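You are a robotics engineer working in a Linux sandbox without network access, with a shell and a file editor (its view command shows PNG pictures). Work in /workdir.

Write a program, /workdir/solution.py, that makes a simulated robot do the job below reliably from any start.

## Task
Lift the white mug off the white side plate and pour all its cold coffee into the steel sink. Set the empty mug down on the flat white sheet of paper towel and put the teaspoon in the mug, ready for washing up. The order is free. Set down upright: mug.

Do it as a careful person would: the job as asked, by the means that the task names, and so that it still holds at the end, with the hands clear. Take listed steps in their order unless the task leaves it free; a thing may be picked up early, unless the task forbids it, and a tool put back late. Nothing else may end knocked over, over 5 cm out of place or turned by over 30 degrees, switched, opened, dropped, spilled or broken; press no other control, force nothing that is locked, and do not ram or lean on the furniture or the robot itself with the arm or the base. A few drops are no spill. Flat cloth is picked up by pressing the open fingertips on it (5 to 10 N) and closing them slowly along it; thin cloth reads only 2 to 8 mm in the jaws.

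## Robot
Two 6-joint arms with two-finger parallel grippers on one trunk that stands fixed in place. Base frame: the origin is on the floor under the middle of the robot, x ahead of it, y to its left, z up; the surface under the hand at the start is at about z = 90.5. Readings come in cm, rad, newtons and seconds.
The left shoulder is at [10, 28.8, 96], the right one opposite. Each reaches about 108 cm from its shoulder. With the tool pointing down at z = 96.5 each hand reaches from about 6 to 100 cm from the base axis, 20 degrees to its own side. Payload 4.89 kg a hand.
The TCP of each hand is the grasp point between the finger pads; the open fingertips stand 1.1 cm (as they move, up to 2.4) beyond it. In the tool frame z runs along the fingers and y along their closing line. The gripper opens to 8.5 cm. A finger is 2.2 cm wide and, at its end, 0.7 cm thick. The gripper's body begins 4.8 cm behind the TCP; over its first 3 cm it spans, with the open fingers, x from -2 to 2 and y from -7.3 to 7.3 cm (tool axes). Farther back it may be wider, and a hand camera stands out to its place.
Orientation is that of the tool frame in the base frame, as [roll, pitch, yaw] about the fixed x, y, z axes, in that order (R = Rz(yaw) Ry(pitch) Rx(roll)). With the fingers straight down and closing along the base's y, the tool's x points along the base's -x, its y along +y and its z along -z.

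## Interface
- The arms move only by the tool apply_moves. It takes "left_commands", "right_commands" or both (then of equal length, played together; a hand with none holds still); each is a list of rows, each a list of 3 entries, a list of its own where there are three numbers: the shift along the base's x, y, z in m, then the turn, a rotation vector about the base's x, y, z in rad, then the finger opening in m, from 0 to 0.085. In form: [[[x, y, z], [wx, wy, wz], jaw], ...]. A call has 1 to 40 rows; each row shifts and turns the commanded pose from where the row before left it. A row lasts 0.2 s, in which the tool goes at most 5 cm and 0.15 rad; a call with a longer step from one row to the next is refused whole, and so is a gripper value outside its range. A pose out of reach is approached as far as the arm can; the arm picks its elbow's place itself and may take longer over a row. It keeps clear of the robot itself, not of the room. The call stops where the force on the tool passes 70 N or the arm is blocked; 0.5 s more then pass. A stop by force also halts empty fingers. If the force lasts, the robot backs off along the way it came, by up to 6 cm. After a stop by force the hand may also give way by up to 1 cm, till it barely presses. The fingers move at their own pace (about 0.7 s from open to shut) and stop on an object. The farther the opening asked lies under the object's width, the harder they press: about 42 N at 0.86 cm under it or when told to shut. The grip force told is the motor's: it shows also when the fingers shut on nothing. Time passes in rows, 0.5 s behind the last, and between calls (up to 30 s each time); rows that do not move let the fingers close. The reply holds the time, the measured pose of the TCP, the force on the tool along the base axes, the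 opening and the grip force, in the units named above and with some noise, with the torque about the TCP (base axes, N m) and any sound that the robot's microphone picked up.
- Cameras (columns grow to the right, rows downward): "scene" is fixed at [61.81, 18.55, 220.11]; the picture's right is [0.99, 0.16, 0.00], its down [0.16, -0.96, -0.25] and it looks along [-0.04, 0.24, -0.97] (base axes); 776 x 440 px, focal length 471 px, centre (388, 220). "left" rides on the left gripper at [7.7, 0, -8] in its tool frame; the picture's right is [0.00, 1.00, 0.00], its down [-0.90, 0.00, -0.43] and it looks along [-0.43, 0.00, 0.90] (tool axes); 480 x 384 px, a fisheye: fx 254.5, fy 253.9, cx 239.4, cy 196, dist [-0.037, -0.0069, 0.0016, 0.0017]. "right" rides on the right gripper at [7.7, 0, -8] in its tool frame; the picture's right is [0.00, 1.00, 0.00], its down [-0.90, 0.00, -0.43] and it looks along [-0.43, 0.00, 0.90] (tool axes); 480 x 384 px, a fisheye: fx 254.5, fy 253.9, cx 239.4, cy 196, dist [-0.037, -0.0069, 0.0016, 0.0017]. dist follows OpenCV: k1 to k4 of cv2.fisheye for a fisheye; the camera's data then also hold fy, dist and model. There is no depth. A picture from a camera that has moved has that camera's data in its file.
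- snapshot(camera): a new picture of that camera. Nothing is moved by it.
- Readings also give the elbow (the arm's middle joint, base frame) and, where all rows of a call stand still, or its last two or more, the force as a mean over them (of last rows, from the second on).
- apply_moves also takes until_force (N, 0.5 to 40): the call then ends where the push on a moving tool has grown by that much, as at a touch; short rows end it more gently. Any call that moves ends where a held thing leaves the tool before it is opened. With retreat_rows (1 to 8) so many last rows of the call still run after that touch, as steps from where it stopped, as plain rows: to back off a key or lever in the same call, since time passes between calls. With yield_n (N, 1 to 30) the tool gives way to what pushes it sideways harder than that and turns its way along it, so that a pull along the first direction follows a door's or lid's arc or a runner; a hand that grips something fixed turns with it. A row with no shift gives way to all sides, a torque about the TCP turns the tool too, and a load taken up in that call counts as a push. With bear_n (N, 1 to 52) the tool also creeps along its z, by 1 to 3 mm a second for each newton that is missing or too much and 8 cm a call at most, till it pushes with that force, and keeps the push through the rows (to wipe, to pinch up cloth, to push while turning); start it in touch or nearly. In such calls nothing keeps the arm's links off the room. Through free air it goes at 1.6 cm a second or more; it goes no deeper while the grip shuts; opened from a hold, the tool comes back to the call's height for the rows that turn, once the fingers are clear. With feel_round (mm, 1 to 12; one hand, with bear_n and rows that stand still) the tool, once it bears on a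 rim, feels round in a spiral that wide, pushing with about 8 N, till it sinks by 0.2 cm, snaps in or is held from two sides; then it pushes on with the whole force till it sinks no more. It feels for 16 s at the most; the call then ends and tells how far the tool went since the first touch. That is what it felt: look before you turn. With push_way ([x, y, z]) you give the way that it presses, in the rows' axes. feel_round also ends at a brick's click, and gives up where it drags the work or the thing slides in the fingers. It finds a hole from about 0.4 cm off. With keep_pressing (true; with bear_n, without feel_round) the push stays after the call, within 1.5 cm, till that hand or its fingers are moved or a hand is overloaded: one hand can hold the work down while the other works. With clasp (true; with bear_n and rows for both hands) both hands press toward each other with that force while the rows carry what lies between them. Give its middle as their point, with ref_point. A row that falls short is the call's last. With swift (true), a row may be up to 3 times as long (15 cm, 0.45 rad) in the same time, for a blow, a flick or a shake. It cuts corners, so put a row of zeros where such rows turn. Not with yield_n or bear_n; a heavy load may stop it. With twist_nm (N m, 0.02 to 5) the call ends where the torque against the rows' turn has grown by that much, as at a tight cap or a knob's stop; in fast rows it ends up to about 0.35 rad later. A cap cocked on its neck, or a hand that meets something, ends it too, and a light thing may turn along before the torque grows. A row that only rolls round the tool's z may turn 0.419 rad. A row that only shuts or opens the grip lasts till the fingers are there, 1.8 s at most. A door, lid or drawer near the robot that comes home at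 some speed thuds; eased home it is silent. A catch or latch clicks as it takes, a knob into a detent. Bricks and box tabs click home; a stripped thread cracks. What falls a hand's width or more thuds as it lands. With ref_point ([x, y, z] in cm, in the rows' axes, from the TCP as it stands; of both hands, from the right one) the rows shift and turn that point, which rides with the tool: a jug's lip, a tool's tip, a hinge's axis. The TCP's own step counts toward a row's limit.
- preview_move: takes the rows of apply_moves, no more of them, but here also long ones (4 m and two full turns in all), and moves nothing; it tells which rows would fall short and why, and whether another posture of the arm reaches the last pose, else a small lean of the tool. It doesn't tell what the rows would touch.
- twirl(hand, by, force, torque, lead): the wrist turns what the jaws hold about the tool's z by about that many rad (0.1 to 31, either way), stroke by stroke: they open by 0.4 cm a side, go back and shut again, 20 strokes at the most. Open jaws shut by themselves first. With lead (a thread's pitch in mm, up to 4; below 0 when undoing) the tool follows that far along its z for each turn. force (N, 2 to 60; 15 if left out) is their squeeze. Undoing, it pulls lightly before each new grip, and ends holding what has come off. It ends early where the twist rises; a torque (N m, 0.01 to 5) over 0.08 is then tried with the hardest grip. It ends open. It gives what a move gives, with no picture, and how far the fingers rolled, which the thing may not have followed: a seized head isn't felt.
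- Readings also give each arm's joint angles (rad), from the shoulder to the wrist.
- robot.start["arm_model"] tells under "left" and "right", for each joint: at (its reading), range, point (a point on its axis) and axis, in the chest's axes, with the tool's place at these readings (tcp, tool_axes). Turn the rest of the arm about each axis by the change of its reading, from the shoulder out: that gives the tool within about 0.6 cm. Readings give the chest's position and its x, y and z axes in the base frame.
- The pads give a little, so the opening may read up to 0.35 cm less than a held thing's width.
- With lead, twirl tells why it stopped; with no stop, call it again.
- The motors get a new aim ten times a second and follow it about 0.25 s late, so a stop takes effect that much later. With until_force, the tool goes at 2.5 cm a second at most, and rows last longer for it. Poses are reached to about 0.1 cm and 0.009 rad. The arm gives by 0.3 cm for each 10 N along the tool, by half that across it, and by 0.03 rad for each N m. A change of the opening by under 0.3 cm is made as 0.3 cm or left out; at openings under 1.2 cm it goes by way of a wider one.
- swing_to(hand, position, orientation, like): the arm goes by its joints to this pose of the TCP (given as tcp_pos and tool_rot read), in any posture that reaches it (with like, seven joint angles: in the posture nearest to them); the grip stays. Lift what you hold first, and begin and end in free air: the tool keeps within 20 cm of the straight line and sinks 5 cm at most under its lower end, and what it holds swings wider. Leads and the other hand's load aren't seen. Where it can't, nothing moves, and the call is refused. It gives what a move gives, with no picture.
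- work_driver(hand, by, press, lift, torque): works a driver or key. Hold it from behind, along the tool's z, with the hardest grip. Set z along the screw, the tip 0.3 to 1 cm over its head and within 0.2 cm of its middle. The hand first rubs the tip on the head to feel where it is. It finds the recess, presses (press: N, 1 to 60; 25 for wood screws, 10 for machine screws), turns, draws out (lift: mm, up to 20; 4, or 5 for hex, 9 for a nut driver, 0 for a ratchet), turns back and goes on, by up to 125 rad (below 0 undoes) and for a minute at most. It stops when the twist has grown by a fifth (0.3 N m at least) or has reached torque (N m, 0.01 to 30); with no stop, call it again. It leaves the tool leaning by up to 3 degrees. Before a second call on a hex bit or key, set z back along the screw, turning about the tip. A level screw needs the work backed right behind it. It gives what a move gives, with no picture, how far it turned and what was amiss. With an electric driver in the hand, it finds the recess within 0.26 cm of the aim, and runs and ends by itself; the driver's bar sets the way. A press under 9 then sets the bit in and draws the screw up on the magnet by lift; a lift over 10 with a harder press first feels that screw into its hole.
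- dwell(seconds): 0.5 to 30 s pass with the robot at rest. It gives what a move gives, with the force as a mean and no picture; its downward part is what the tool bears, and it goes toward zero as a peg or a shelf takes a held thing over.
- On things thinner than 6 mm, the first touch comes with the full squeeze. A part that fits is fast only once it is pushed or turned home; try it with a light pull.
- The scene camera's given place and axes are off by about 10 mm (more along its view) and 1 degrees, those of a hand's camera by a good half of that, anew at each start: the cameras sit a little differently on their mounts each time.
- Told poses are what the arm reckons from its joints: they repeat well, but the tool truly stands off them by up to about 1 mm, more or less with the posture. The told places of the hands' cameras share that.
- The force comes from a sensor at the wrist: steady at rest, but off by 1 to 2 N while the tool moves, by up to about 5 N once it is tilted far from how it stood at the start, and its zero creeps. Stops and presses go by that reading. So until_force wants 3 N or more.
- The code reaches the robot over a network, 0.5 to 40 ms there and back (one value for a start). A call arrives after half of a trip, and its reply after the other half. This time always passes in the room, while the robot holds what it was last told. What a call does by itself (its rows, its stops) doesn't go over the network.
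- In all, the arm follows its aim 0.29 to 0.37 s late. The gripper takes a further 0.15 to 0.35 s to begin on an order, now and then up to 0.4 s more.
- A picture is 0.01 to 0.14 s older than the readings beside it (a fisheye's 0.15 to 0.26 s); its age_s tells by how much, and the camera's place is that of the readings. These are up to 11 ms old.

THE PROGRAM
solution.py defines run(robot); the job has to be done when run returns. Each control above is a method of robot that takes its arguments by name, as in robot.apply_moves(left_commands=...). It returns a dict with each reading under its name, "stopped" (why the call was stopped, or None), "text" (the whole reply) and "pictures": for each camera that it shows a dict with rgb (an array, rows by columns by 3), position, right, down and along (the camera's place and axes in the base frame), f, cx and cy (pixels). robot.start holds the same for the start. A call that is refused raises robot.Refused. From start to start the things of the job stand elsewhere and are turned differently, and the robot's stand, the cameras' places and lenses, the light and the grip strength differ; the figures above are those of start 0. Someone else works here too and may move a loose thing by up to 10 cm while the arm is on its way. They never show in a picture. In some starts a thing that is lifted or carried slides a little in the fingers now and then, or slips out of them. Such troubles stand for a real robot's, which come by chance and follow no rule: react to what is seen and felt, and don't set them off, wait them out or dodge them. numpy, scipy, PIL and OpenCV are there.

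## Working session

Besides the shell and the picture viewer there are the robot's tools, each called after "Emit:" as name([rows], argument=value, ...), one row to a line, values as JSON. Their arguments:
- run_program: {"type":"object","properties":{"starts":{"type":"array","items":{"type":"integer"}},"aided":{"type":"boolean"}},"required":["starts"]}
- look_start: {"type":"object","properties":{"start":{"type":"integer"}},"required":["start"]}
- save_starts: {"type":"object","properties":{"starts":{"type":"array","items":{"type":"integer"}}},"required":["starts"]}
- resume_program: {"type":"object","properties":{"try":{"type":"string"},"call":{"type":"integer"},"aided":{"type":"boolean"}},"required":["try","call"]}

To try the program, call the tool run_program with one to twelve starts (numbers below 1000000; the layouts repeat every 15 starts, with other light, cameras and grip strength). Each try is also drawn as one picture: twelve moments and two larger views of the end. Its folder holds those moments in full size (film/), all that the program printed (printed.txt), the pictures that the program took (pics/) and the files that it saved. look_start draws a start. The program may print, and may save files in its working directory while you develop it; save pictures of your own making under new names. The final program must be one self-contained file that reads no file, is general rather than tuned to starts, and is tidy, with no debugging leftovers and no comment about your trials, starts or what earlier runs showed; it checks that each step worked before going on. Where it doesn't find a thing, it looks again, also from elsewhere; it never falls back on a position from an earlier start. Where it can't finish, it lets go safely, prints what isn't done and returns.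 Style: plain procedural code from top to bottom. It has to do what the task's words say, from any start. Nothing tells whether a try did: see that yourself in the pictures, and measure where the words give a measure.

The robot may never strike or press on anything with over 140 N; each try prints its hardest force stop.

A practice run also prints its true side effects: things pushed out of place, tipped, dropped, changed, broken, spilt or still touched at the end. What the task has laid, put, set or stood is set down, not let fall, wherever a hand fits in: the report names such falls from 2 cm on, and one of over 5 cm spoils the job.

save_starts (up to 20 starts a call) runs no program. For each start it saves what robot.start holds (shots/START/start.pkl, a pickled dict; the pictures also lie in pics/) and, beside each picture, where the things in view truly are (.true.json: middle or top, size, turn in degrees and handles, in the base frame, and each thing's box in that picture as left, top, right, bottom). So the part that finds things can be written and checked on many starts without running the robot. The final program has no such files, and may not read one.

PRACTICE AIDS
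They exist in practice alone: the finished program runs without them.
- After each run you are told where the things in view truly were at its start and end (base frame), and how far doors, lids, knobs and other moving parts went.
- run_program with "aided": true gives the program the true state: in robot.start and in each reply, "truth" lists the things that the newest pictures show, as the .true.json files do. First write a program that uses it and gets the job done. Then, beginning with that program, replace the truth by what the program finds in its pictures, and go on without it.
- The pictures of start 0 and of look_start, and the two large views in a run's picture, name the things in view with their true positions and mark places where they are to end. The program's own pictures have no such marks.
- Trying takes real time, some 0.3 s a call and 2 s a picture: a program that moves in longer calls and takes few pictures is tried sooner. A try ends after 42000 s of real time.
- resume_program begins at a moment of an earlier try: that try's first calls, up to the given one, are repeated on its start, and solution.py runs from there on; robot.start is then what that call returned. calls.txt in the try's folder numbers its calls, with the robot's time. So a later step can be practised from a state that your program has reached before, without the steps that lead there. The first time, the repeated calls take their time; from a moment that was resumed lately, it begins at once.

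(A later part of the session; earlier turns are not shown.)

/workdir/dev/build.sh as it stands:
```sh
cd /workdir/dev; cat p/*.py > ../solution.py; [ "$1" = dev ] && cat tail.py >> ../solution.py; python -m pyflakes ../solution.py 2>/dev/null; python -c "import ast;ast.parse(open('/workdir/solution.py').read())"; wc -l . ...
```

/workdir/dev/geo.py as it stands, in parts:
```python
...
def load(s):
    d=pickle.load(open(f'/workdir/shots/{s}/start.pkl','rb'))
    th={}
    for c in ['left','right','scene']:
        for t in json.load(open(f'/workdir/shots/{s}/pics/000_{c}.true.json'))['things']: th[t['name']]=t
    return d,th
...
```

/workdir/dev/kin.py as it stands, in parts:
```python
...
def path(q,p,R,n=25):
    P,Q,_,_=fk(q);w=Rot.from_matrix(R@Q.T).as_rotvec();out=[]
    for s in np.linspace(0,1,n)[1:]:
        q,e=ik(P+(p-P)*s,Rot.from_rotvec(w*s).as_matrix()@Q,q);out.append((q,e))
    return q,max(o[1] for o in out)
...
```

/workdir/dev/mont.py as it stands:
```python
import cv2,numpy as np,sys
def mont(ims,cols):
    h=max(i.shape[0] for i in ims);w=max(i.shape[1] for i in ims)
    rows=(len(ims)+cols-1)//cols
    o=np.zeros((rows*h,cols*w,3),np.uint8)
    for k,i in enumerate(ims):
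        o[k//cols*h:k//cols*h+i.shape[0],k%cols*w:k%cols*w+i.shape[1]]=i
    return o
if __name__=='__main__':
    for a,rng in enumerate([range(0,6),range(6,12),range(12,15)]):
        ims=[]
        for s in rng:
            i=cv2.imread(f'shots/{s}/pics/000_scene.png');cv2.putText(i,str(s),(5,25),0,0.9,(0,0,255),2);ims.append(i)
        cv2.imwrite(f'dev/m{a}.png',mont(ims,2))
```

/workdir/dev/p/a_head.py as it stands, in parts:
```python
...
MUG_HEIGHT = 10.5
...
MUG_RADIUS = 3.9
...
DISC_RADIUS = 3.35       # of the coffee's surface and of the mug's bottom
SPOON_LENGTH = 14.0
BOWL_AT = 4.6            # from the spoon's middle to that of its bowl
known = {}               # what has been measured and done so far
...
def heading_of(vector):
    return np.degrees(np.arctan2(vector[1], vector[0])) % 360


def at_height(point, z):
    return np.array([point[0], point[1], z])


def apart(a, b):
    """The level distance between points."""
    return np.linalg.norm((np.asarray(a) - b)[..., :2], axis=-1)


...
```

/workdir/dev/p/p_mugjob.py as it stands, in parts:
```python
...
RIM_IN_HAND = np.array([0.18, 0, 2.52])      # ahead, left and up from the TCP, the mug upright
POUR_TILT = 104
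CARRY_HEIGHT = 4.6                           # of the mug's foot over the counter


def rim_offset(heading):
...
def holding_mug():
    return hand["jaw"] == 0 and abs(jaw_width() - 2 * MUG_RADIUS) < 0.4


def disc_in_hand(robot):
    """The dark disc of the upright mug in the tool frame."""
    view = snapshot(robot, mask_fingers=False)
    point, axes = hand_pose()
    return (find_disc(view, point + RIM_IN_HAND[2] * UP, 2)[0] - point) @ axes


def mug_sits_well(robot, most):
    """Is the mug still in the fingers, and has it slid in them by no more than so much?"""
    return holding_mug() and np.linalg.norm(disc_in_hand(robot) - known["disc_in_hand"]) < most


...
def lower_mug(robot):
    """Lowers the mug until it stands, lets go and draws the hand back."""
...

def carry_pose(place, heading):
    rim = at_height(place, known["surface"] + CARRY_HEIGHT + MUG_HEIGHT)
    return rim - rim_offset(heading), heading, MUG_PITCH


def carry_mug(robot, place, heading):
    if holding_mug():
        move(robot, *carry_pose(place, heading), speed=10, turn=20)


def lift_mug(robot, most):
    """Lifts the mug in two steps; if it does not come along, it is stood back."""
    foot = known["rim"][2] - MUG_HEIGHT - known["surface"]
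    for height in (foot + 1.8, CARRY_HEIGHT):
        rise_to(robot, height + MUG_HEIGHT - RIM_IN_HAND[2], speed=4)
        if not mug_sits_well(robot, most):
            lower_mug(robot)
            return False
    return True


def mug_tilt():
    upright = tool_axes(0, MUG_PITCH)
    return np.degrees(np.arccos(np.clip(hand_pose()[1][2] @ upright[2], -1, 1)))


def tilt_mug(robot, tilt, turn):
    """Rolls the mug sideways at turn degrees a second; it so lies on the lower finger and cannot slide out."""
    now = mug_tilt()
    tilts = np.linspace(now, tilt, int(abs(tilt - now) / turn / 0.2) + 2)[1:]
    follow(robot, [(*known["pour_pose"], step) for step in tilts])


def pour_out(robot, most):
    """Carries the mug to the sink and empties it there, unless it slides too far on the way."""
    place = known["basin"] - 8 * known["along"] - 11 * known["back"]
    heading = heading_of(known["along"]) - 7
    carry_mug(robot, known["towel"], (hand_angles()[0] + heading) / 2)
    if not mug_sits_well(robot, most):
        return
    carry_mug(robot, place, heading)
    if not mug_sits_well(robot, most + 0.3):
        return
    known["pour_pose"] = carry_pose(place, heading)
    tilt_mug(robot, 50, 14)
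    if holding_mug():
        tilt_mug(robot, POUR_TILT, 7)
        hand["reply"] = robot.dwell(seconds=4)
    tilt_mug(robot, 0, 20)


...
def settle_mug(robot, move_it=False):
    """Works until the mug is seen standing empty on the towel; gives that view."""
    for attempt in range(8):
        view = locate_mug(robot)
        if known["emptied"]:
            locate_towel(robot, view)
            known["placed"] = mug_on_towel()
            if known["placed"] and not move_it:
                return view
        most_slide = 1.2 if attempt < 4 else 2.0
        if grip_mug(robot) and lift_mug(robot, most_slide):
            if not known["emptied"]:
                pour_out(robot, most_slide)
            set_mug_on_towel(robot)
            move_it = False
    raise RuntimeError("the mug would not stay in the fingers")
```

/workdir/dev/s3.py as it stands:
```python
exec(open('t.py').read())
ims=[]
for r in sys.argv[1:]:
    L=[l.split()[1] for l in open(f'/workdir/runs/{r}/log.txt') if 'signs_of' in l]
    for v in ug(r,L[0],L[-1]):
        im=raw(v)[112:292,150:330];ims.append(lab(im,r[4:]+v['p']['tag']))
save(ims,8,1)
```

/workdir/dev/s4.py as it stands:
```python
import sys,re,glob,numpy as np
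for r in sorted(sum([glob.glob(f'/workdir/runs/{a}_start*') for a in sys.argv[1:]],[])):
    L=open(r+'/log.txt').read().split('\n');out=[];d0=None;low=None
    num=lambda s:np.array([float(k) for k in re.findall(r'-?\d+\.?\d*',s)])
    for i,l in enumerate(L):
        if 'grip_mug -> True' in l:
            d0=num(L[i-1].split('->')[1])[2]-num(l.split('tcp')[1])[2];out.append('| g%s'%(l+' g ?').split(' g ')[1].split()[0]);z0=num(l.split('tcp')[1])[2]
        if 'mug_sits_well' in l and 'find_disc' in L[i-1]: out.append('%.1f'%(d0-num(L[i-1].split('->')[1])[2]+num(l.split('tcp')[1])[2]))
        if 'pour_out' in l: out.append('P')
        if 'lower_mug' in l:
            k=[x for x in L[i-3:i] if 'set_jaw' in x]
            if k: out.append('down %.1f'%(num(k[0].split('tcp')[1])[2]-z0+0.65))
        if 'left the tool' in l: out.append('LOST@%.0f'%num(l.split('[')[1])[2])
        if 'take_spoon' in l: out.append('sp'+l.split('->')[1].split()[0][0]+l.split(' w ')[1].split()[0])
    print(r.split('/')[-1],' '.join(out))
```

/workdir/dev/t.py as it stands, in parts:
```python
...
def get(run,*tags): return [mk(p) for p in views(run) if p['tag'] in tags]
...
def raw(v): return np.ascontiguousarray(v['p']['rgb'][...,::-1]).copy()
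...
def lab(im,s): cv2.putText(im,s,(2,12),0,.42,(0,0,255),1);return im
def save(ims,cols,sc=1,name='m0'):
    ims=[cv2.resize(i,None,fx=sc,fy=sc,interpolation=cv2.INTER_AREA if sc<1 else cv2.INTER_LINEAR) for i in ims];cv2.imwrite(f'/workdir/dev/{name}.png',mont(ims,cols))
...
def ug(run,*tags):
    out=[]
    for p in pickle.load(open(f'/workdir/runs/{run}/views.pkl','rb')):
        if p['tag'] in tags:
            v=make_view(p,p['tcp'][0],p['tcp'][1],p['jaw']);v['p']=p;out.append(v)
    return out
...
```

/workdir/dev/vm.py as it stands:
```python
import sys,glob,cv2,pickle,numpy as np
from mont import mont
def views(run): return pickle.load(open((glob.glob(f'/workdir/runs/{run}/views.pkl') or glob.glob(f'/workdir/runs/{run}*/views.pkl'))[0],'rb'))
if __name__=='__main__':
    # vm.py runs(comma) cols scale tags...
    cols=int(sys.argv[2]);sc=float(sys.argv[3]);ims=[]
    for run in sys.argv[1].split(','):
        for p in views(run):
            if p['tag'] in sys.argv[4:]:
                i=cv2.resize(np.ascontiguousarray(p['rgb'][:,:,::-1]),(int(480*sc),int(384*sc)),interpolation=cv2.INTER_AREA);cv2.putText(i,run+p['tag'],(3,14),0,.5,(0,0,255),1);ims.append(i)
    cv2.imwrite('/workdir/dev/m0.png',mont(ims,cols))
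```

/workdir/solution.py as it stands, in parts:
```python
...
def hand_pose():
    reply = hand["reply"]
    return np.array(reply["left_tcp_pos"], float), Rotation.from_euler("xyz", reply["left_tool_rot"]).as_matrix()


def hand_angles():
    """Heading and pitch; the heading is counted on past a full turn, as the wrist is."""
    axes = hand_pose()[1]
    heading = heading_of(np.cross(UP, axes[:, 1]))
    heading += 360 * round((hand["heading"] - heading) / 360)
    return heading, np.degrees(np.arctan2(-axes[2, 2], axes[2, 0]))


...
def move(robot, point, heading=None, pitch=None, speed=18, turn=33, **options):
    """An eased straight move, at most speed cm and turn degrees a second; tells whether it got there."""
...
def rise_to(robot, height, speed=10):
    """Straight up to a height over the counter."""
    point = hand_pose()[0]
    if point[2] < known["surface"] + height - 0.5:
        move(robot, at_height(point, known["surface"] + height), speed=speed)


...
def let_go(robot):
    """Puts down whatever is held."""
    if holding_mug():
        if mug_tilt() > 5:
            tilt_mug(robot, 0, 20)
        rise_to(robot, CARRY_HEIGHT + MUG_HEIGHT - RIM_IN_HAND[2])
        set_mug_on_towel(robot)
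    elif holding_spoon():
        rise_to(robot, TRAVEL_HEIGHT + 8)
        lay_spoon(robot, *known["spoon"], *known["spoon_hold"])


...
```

```bash
cd /workdir; cd dev; python s4.py 021; for s in 37 38 40 41 44; do echo == $s; grep -E "take_spoon|STOP|grip_mug|lift_mug|sits_well|locate_mug|pour_out|lay_spoon" ../runs/021_start$s/log.txt | cut -c1-135; done; python s3.py $(cd ../runs; ls -d 021_*)
```

```text
021_start34 | g21.0 -0.0 -0.0 -0.1 0.5 P down 1.1 spT0.76
021_start35 | g40.6 -0.0 0.0 -0.1 -0.1 P down 0.1 spT0.78
021_start36 | g32.1 -0.1 -0.1 -0.1 0.8 P down 2.8 spT0.72
021_start37 | g30.5 0.0 0.0 0.9 1.6 P down 2.4 | g30.7 0.0 -0.0 0.0 -0.0 P down 1.0 spT0.7
021_start38 | g22.5 1.8 down 2.5 | g22.7 -0.0 -0.0 -0.0 0.5 P down 0.3 spT0.78
021_start39 | g38.5 -0.0 -0.0 -0.2 -0.1 P down 0.1 spT0.71
021_start40 | g40.0 0.0 -0.0 3.9 P down 4.0 | g40.1 0.0 -0.0 0.1 -0.0 P down 0.7 spT0.77
021_start41 | g34.1 0.0 -0.0 LOST@103 P down 4.3 | g33.9 -0.0 -0.0 -0.0 0.0 P down 0.8 LOST@102 spF0.0 spT0.76
021_start42 | g27.6 0.0 0.1 0.0 0.4 P down 0.6 spT0.72
021_start43 | g41.1 -0.0 -0.0 -0.0 0.1 P down 0.1 spT0.71
021_start44 | g26.5 0.0 4.3 down 4.8 | g26.4 -0.0 0.0 0.4 0.8 P down 0.9 LOST@96 spF3.0 spT0.74
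021_start45 | g33.5 0.2 0.1 -0.1 0.5 P down 0.8 spT0.76
== 37
  32.8 p6  locate_mug -> view rim [86.90 20.45 101.66] h 223 e False
  45.9 p9  grip_mug -> True   tcp [86.77, 20.32, 99.18] w 7.74 g 30.5 F [2.3, 0.1, -0.2]
  48.3 p10  mug_sits_well -> True   tcp [86.8, 20.27, 100.93] w 7.74 g 30.7 F [2.5, 0.1, -4.6]
  51.0 p11  mug_sits_well -> True   tcp [86.83, 20.32, 103.07] w 7.74 g 30.3 F [2.5, -0.3, -4.7]
  51.0 p11 lift_mug -> True   tcp [86.83, 20.32, 103.07] w 7.74 g 30.3 F [2.5, -0.3, -4.7]
  56.5 p12  mug_sits_well -> True   tcp [70.6, 38.67, 103.0] w 7.71 g 30.3 F [3.2, 0.5, -5.6]
  64.4 p13  mug_sits_well -> False   tcp [41.19, 66.85, 102.99] w 7.74 g 30.7 F [2.6, 1.0, -6.5]
  64.4 p13 pour_out -> None
  74.5     STOP stopped in row 13 (left hand): the force on the tool changed [70.7, 38.72, 100.91] []
  82.7 p14 locate_mug -> view rim [70.22 39.83 100.99] h 294.9173609270956 e False
  96.3 p17 grip_mug -> True   tcp [70.26, 39.69, 98.47] w 7.81 g 30.7 F [3.0, 1.2, -2.8]
  98.8 p18  mug_sits_well -> True   tcp [70.27, 39.68, 100.23] w 7.81 g 31.2 F [2.9, 1.5, -7.1]
 101.7 p19  mug_sits_well -> True   tcp [70.26, 39.69, 103.05] w 7.81 g 30.7 F [2.4, 0.8, -7.3]
 101.7 p19 lift_mug -> True   tcp [70.26, 39.69, 103.05] w 7.81 g 30.7 F [2.4, 0.8, -7.3]
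 104.0 p20  mug_sits_well -> True   tcp [70.7, 38.74, 103.05] w 7.81 g 30.6 F [2.5, 1.3, -6.9]
 111.8 p21  mug_sits_well -> True   tcp [41.31, 66.88, 103.12] w 7.81 g 30.4 F [2.8, 1.2, -7.2]
 135.3 p21 pour_out -> None
 146.5     STOP stopped in row 19 (left hand): the force on the tool changed [70.73, 38.82, 98.86] []
 154.9 p22 locate_mug -> view rim [70.64 38.93 101.00] h 294.74566733760827 e True
 173.3     STOP stopped in row 9 (left hand): the force on the tool changed  [69.42, 16.79, 93.12] []
 180.2 p25 take_spoon -> True   tcp [69.39, 16.76, 107.52] w 0.7 g 30.8 F [1.2, 1.6, -2.4]
 196.6     STOP stopped in row 16 (left hand): the force on the tool changed [70.92, 38.88, 100.5] []
 210.7 p29 locate_mug -> view rim [70.61 38.99 101.12] h 294.74566733760827 e True
== 38
  35.9 p7  locate_mug -> view rim [86.91 20.41 101.55] h 223 e False
  49.7 p10 grip_mug -> True   tcp [86.74, 20.3, 99.06] w 7.77 g 22.5 F [0.0, -0.2, 0.8]
  52.2 p11  mug_sits_well -> False   tcp [86.74, 20.31, 100.87] w 7.77 g 23.0 F [0.6, 0.5, 2.7]
  53.7     STOP stopped in row 4 (left hand): the force on the tool changed  [86.73, 20.31, 100.86] []
  59.4 p11 lift_mug -> False   tcp [83.09, 16.88, 106.86] w 8.51 g 0.1 F [0.6, 0.5, 0.0]
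  62.0 p12 locate_mug -> view rim [86.97 20.60 101.60] h 222.15131180652943 e False
  75.1 p15 grip_mug -> True   tcp [86.87, 20.42, 99.07] w 7.73 g 22.7 F [0.3, -0.7, 0.8]
  77.7 p16  mug_sits_well -> True   tcp [86.88, 20.45, 100.84] w 7.73 g 22.5 F [0.5, 0.0, -4.3]
  80.2 p17  mug_sits_well -> True   tcp [86.87, 20.4, 102.94] w 7.73 g 22.6 F [0.7, 0.2, -4.1]
  80.2 p17 lift_mug -> True   tcp [86.87, 20.4, 102.94] w 7.73 g 22.6 F [0.7, 0.2, -4.1]
  85.7 p18  mug_sits_well -> True   tcp [70.64, 38.59, 102.99] w 7.73 g 23.1 F [-0.1, -0.2, -3.7]
  93.9 p19  mug_sits_well -> True   tcp [40.54, 67.32, 102.95] w 7.73 g 22.5 F [-0.9, -0.6, -4.1]
 117.7 p19 pour_out -> None
 129.0     STOP stopped in row 19 (left hand): the force on the tool changed [70.73, 38.63, 98.75] []
 137.6 p20 locate_mug -> view rim [70.58 38.90 100.88] h 294.10948788042765 e True
 163.0     STOP stopped in row 8 (left hand): the force on the tool changed  [54.01, 44.76, 93.07] []
 170.2 p23 take_spoon -> True   tcp [53.97, 44.74, 107.41] w 0.78 g 23.1 F [0.6, -1.0, 0.2]
 189.2     STOP stopped in row 14 (left hand): the force on the tool changed [70.94, 38.93, 100.8] []
 203.3 p27 locate_mug -> view rim [70.49 38.95 100.94] h 295.10948788042765 e True
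== 40
  34.0 p6  locate_mug -> view rim [86.79 20.52 101.50] h 223 e False
  47.8 p9  grip_mug -> True   tcp [86.64, 20.46, 98.96] w 7.81 g 40.0 F [-0.5, 0.8, 1.4]
  50.3 p10  mug_sits_well -> True   tcp [86.64, 20.47, 100.72] w 7.81 g 40.1 F [0.1, 0.4, -2.6]
  53.1 p11  mug_sits_well -> True   tcp [86.67, 20.45, 102.9] w 7.81 g 40.2 F [-0.4, 0.4, -3.3]
  53.1 p11 lift_mug -> True   tcp [86.67, 20.45, 102.9] w 7.81 g 40.2 F [-0.4, 0.4, -3.3]
  59.5 p12  mug_sits_well -> False   tcp [70.49, 38.65, 102.88] w 7.81 g 39.8 F [-0.8, 1.2, 1.4]
  59.5 p12 pour_out -> None
  64.6     STOP stopped in row 8 (left hand): the force on the tool changed  [73.77, 40.4, 102.34] []
  73.5 p13 locate_mug -> view rim [73.76 40.59 100.92] h 291.006069952324 e False
  86.5 p16 grip_mug -> True   tcp [73.86, 40.42, 98.45] w 7.71 g 40.1 F [-0.5, 0.6, 1.2]
  89.1 p17  mug_sits_well -> True   tcp [73.9, 40.44, 100.14] w 7.71 g 39.9 F [-0.6, 0.7, -3.2]
  92.0 p18  mug_sits_well -> True   tcp [73.82, 40.43, 102.86] w 7.71 g 39.6 F [-1.1, 0.8, -4.2]
  92.0 p18 lift_mug -> True   tcp [73.82, 40.43, 102.86] w 7.71 g 39.6 F [-1.1, 0.8, -4.2]
  94.6 p19  mug_sits_well -> True   tcp [70.62, 38.76, 102.88] w 7.71 g 40.3 F [-0.9, 1.4, -4.3]
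 102.6 p20  mug_sits_well -> True   tcp [40.47, 66.26, 102.93] w 7.71 g 39.7 F [-1.0, 0.5, -4.2]
 125.9 p20 pour_out -> None
 137.5     STOP stopped in row 19 (left hand): the force on the tool changed [73.85, 40.36, 98.46] []
 146.0 p21 locate_mug -> view rim [73.77 40.29 100.99] h 295.7194713733252 e True
 170.0     STOP stopped in row 8 (left hand): the force on the tool changed  [66.55, 29.15, 93.08] []
 177.2 p24 take_spoon -> True   tcp [66.56, 29.15, 107.33] w 0.77 g 39.6 F [-0.3, -0.6, -0.7]
 195.3     STOP stopped in row 14 (left hand): the force on the tool changed [74.1, 40.26, 100.93] []
 209.4 p28 locate_mug -> view rim [73.62 40.34 101.00] h 295.7194713733252 e True
== 41
  33.2 p6  locate_mug -> view rim [86.89 20.47 101.61] h 222 e False
  45.7 p9  grip_mug -> True   tcp [86.74, 20.38, 99.07] w 7.79 g 34.1 F [-2.1, -0.5, 0.1]
  48.1 p10  mug_sits_well -> True   tcp [86.74, 20.4, 100.86] w 7.79 g 33.8 F [0.2, -0.7, -5.1]
  50.5 p11  mug_sits_well -> True   tcp [86.78, 20.37, 102.86] w 7.79 g 33.4 F [-1.2, 0.5, -5.4]
  50.5 p11 lift_mug -> True   tcp [86.78, 20.37, 102.86] w 7.79 g 33.4 F [-1.2, 0.5, -5.4]
  53.2     STOP stopped in row 9 (left hand): the held thing left the tool;  [80.03, 28.12, 102.66] []
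  53.2 p11  mug_sits_well -> False   tcp [80.03, 28.12, 102.66] w 0.8 g 32.8 F [0.8, -0.2, -1.2]
  53.2 p11 pour_out -> None
  63.3 p13 locate_mug -> view rim [78.20 31.12 100.89] h 259.0421096121639 e False
  76.4 p16 grip_mug -> True   tcp [78.09, 30.94, 98.33] w 7.79 g 33.9 F [0.7, 0.0, -0.7]
  78.8 p17  mug_sits_well -> True   tcp [78.13, 30.95, 100.2] w 7.79 g 33.6 F [-0.3, -1.4, -6.0]
  81.6 p18  mug_sits_well -> True   tcp [78.14, 31.01, 102.9] w 7.79 g 34.2 F [0.2, -1.3, -6.2]
  81.6 p18 lift_mug -> True   tcp [78.14, 31.01, 102.9] w 7.79 g 34.2 F [0.2, -1.3, -6.2]
  85.2 p19  mug_sits_well -> True   tcp [70.63, 38.58, 102.92] w 7.79 g 33.3 F [1.2, -2.0, -5.8]
  93.0 p20  mug_sits_well -> True   tcp [40.56, 66.29, 102.91] w 7.73 g 30.9 F [0.8, -1.5, -5.4]
 116.2 p20 pour_out -> None
 127.4     STOP stopped in row 19 (left hand): the force on the tool changed [70.73, 38.65, 98.49] []
 135.6 p21 locate_mug -> view rim [70.57 38.94 100.85] h 266.98325906893825 e True
 154.0     STOP stopped in row 9 (left hand): the force on the tool changed  [58.07, 27.4, 93.05] []
 159.7     STOP stopped in row 5 (left hand): the held thing left the tool;  [58.04, 27.41, 101.87] []
 159.7 p24 take_spoon -> False   tcp [58.04, 27.41, 101.87] w 0.0 g 25.7 F [0.0, -0.6, -0.5]
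 165.0 p25 locate_mug -> view rim [70.50 38.99 100.84] h 267.98325906893825 e True
 186.4     STOP stopped in row 8 (left hand): the force on the tool changed  [59.85, 27.24, 93.08] []
 193.4 p29 take_spoon -> True   tcp [59.83, 27.25, 107.31] w 0.76 g 33.8 F [0.0, -0.8, -0.7]
 208.4     STOP stopped in row 12 (left hand): the force on the tool changed [70.77, 39.05, 100.97] []
 222.9 p33 locate_mug -> view rim [70.49 38.94 100.84] h 267.98325906893825 e True
== 44
  34.8 p7  locate_mug -> view rim [90.44 17.06 100.86] h 223 e False
  47.5 p10 grip_mug -> True   tcp [90.31, 16.93, 98.4] w 7.72 g 26.5 F [-1.1, 1.7, 6.3]
  49.9 p11  mug_sits_well -> True   tcp [90.4, 16.92, 100.01] w 7.72 g 26.2 F [-0.4, 1.9, -0.7]
  52.7 p12  mug_sits_well -> False   tcp [90.37, 16.94, 102.88] w 7.8 g 26.7 F [0.1, 2.1, 0.2]
  54.7     STOP stopped in row 7 (left hand): the force on the tool changed  [90.38, 16.96, 102.56] []
  59.8 p12 lift_mug -> False   tcp [86.66, 13.52, 106.83] w 8.5 g 0.1 F [-0.6, 1.7, 3.9]
  62.3 p13 locate_mug -> view rim [90.99 17.63 100.81] h 223.16996781680703 e False
  74.9 p16 grip_mug -> True   tcp [90.86, 17.48, 98.39] w 7.72 g 26.4 F [-2.1, -0.1, 6.7]
  77.3 p17  mug_sits_well -> True   tcp [90.92, 17.55, 99.9] w 7.72 g 26.7 F [-1.3, 1.8, -0.4]
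  80.1 p18  mug_sits_well -> True   tcp [90.9, 17.5, 102.94] w 7.72 g 26.7 F [-0.1, 1.0, 0.2]
  80.1 p18 lift_mug -> True   tcp [90.9, 17.5, 102.94] w 7.72 g 26.7 F [-0.1, 1.0, 0.2]
  85.6 p19  mug_sits_well -> True   tcp [74.1, 35.26, 102.96] w 7.68 g 26.8 F [-0.6, 2.9, -1.4]
  92.8 p20  mug_sits_well -> True   tcp [46.19, 59.35, 102.95] w 7.72 g 26.6 F [0.4, 2.4, -3.2]
 116.3 p20 pour_out -> None
 126.9     STOP stopped in row 19 (left hand): the force on the tool changed [74.12, 35.3, 98.65] []
 134.8 p21 locate_mug -> view rim [73.92 35.88 100.81] h 292.74780914947496 e True
 162.1     STOP stopped in row 8 (left hand): the force on the tool changed  [58.82, 25.95, 93.09] []
 166.6     STOP stopped in row 5 (left hand): the held thing left the tool;  [58.79, 25.94, 96.24] []
 170.9 p24 take_spoon -> False   tcp [58.79, 25.93, 107.28] w 3.0 g 0.1 F [-0.1, 0.0, 1.1]
 184.0 p25 locate_mug -> view rim [73.85 35.83 100.81] h 293.74780914947496 e True
 210.8     STOP stopped in row 8 (left hand): the force on the tool changed  [58.64, 25.94, 93.08] []
 217.5 p28 take_spoon -> True   tcp [58.66, 25.94, 107.28] w 0.74 g 27.1 F [-0.3, 0.8, 1.6]
 238.3     STOP stopped in row 12 (left hand): the force on the tool changed [74.15, 35.86, 100.95] []
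 252.0 p32 locate_mug -> view rim [73.85 35.86 100.81] h 293.74780914947496 e True
```

View /workdir/dev/m0.png

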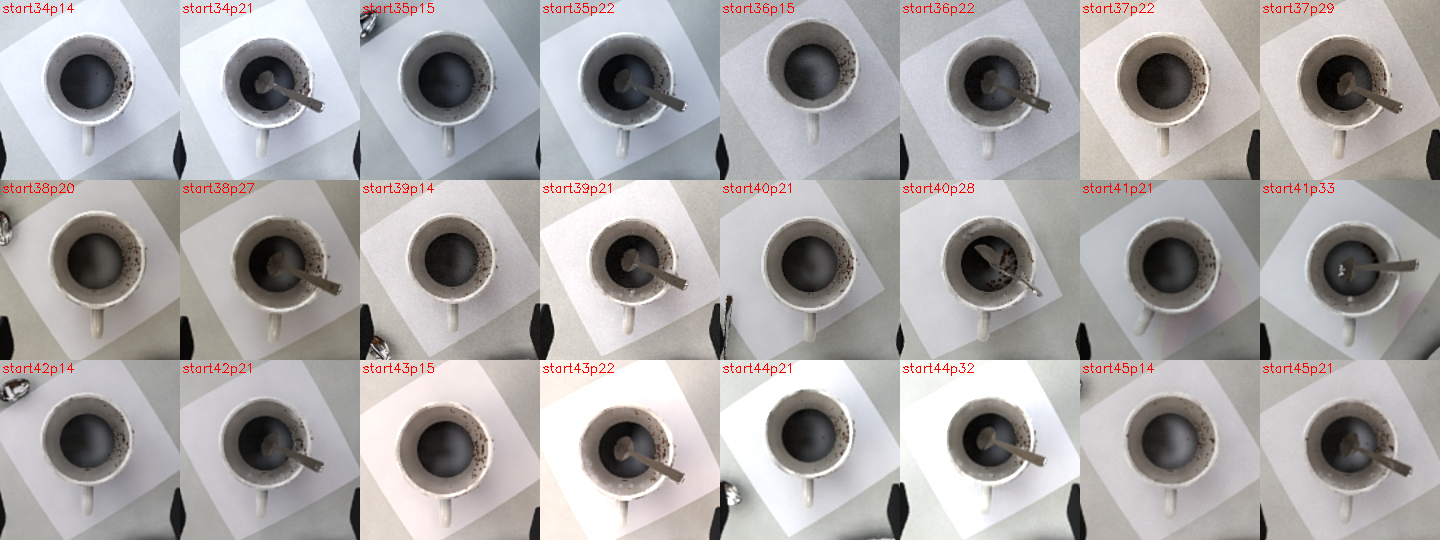

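```bash
cd /workdir/dev; python - <<'EOF'
import json,glob
f=sorted(glob.glob('/workdir/shots/0/pics/*scene*.true.json'))[0]
T=json.load(open(f));T=T if isinstance(T,list) else T.get('things',T)
for t in T:
    if 'plate' in str(t) or 'teaspoon' in str(t): print(t)
EOF
grep -h "force on the tool changed" -r ../runs/00[3-9]*/printed.txt ../runs/00[3-9]*/log.txt | cut -c1-260 | head -3
cat > s5.py <<'EOF'
exec(open('t.py').read())
ims=[lab(raw(v),'41 '+v['p']['tag']) for v in ug('021_start41','p6','p13','p21')]+[lab(raw(v),'40 '+v['p']['tag']) for v in ug('021_start40','p11','p12','p13')]
save(ims,3,0.9)
EOF
python s5.py
```

```text
{'name': 'teaspoon', 'centre': [50.8, 40.7, 91.2], 'size': [14.0, 2.9, 1.4], 'yaw': 11.0, 'tilt': 0, 'foot_top_z': [90.5, 91.9], 'handles': [[48.9, 40.3, 91.2]], 'box': [332, 252, 382, 262]}
down 91.2 [70.71, 38.87, 99.25] F [1.2, 1.4, -4.3] T [0.06, 0.0, 0.02] w 7.72 41.4 stopped in row 18 (left hand): the force on the tool changed by as muc
touch 129.1 [45.3, 39.66, 92.86] F [-0.3, 0.2, 1.2] T [-0.03, -0.08, 0.05] w 2.56 0.0 stopped in row 10 (left hand): the force on the tool changed by as muc
down 80.7 [71.68, 39.98, 100.93] F [0.6, 1.1, -0.2] w 7.76 41.5 [1, 46, 47, 57, 120, -35] stopped in row 7 (left hand): the force on the tool changed by as much
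```

View /workdir/dev/m0.png

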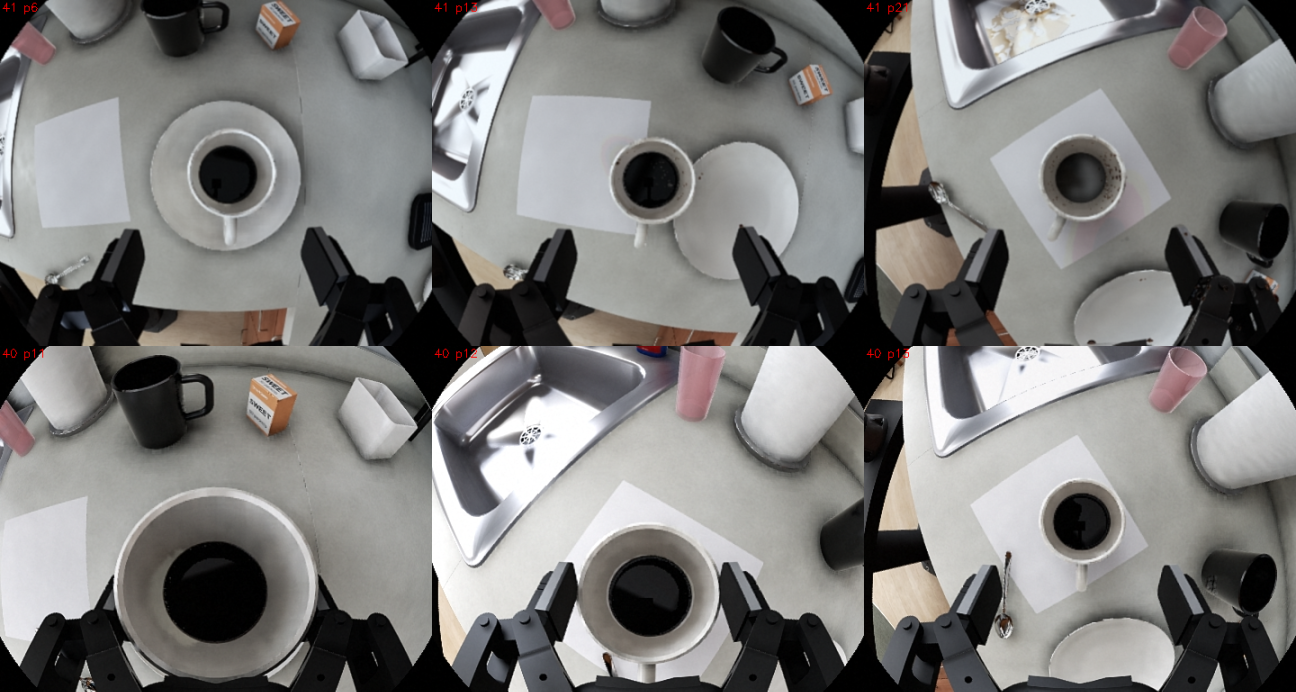

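```bash
cd /workdir/dev && python - <<'EOF'
def sub(f,a,b):
    s=open(f).read();assert s.count(a)==1,(f,a,s.count(a));open(f,'w').write(s.replace(a,b))
f='p/p_mugjob.py'
sub(f,'''CARRY_HEIGHT = 4.6                           # of the mug's foot over the counter
''','''CARRY_HEIGHT = 4.6                           # of the mug's foot over the counter
LIFT_HEIGHT = 3.6                            # just over the plate's rim: a slipping mug stays between the fingers
''')
sub(f,'''def mug_sits_well(robot, most):
    """Is the mug still in the fingers, and has it slid in them by no more than so much?"""
    return holding_mug() and np.linalg.norm(disc_in_hand(robot) - known["disc_in_hand"]) < most
''','''def mug_slide(robot):
    """How far the mug has slid in the fingers since it was gripped."""
    return np.linalg.norm(disc_in_hand(robot) - known["disc_in_hand"]) if holding_mug() else np.inf
''')
sub(f,'''def carry_pose(place, heading):
    rim = at_height(place, known["surface"] + CARRY_HEIGHT + MUG_HEIGHT)
''','''def carry_pose(place, heading, height=CARRY_HEIGHT):
    rim = at_height(place, known["surface"] + height + MUG_HEIGHT)
''')
s=open(f).read();a=s.index('def lift_mug');b=s.index('def mug_tilt')
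s=s[:a]+'''def lift_mug(robot, most):
    """Lifts the mug and brings it over the towel, feeling whether it touches down on the way.

    If it slides by more than so much, it is stood on a level spot and False is told."""
    start, heading = hand_pose()[0], (hand_angles()[0] + heading_of(known["along"])) / 2
    goal = carry_pose(known["towel"], heading, LIFT_HEIGHT)
    move(robot, at_height(start, goal[0][2]), speed=4)
    slide = mug_slide(robot)
    for _ in range(8):
        if slide < most:
            arrived = move(robot, *goal, speed=3.7, until_force=3)
            slide = mug_slide(robot)
            if arrived and slide < most:
                return True
    on_counter = slide > LIFT_HEIGHT - PLATE_HEIGHT / 2
    point = hand_pose()[0]
    if holding_mug() and apart(point, start) < PLATE_RADIUS + (1 if on_counter else MUG_RADIUS + 2):
        move(robot, at_height(start, point[2]), speed=5)
    lower_mug(robot)
    return False


'''+s[b:];open(f,'w').write(s)
sub(f,'''    carry_mug(robot, known["towel"], (hand_angles()[0] + heading) / 2)
    if not mug_sits_well(robot, most):
        return
    carry_mug(robot, place, heading)
    if not mug_sits_well(robot, most + 0.3):
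        return
''','''    rise_to(robot, CARRY_HEIGHT + MUG_HEIGHT - RIM_IN_HAND[2])
    carry_mug(robot, place, heading)
    if mug_slide(robot) > most:
        return
''')
sub(f,'pour_out(robot, most_slide)','pour_out(robot, most_slide + 0.3)')
sub('p/a_head.py','''SPOON_LENGTH = 14.0''','''PLATE_RADIUS = 10.0
PLATE_HEIGHT = 2.0
SPOON_LENGTH = 14.0''')
s=open('tail.py').read().replace('mug_sits_well','mug_slide');open('tail.py','w').write(s)
open('tail_drop.py','w').write('''

_rt=rows_through;_drop={'d':None,'done':False}
def rows_through(poses):
    rows=_rt(poses)
    if not _drop['done'] and holding_mug() and apart(poses[-1][0],known['rim'])>15:
        ks=[k for k,p in enumerate(poses) if apart(p[0],known['rim'])>=_drop['d']]
        if ks:
            _drop['done']=True
            for k in ks[:_drop['n']]: rows[k][2]=0.082
            print('own drop at',_drop['d'],'rows',_drop['n'])
    return rows
def move_spoon(robot): raise RuntimeError('test ends')
def pour_out(robot,most):
    lower_mug(robot);raise RuntimeError('test ends')
_run2=run
def run(robot):
    T=[t for t in robot.start['truth'] if t['name']=='teaspoon'][0]
    _drop['d'],_drop['n']={167:(1,5),40:(5,5),-38:(8,5),-6:(11,5),11:(13.3,5),21:(16,5),154:(3,3),62:(6.5,3),-30:(12.3,3)}.get(round(T['yaw']),(7,4))
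    _run2(robot)
''')
EOF
bash build.sh dev && cat tail_drop.py >> ../solution.py; grep -n "mug_sits_well" ../solution.py; python - <<'EOF'
import sys;sys.path.insert(0,'/workdir/dev')
from vm import views
for p in views('008_start3'):
    for k,t in p.get('truth',{}).items():
        if 'plate' in k: print(t);raise SystemExit
EOF
```

```text
1034 ../solution.py
{'name': 'side plate', 'centre': [87.0, 20.5, 91.5], 'size': [20.0, 19.7, 2.0], 'yaw': -135.0, 'tilt': 0, 'foot_top_z': [90.5, 92.5]}
```

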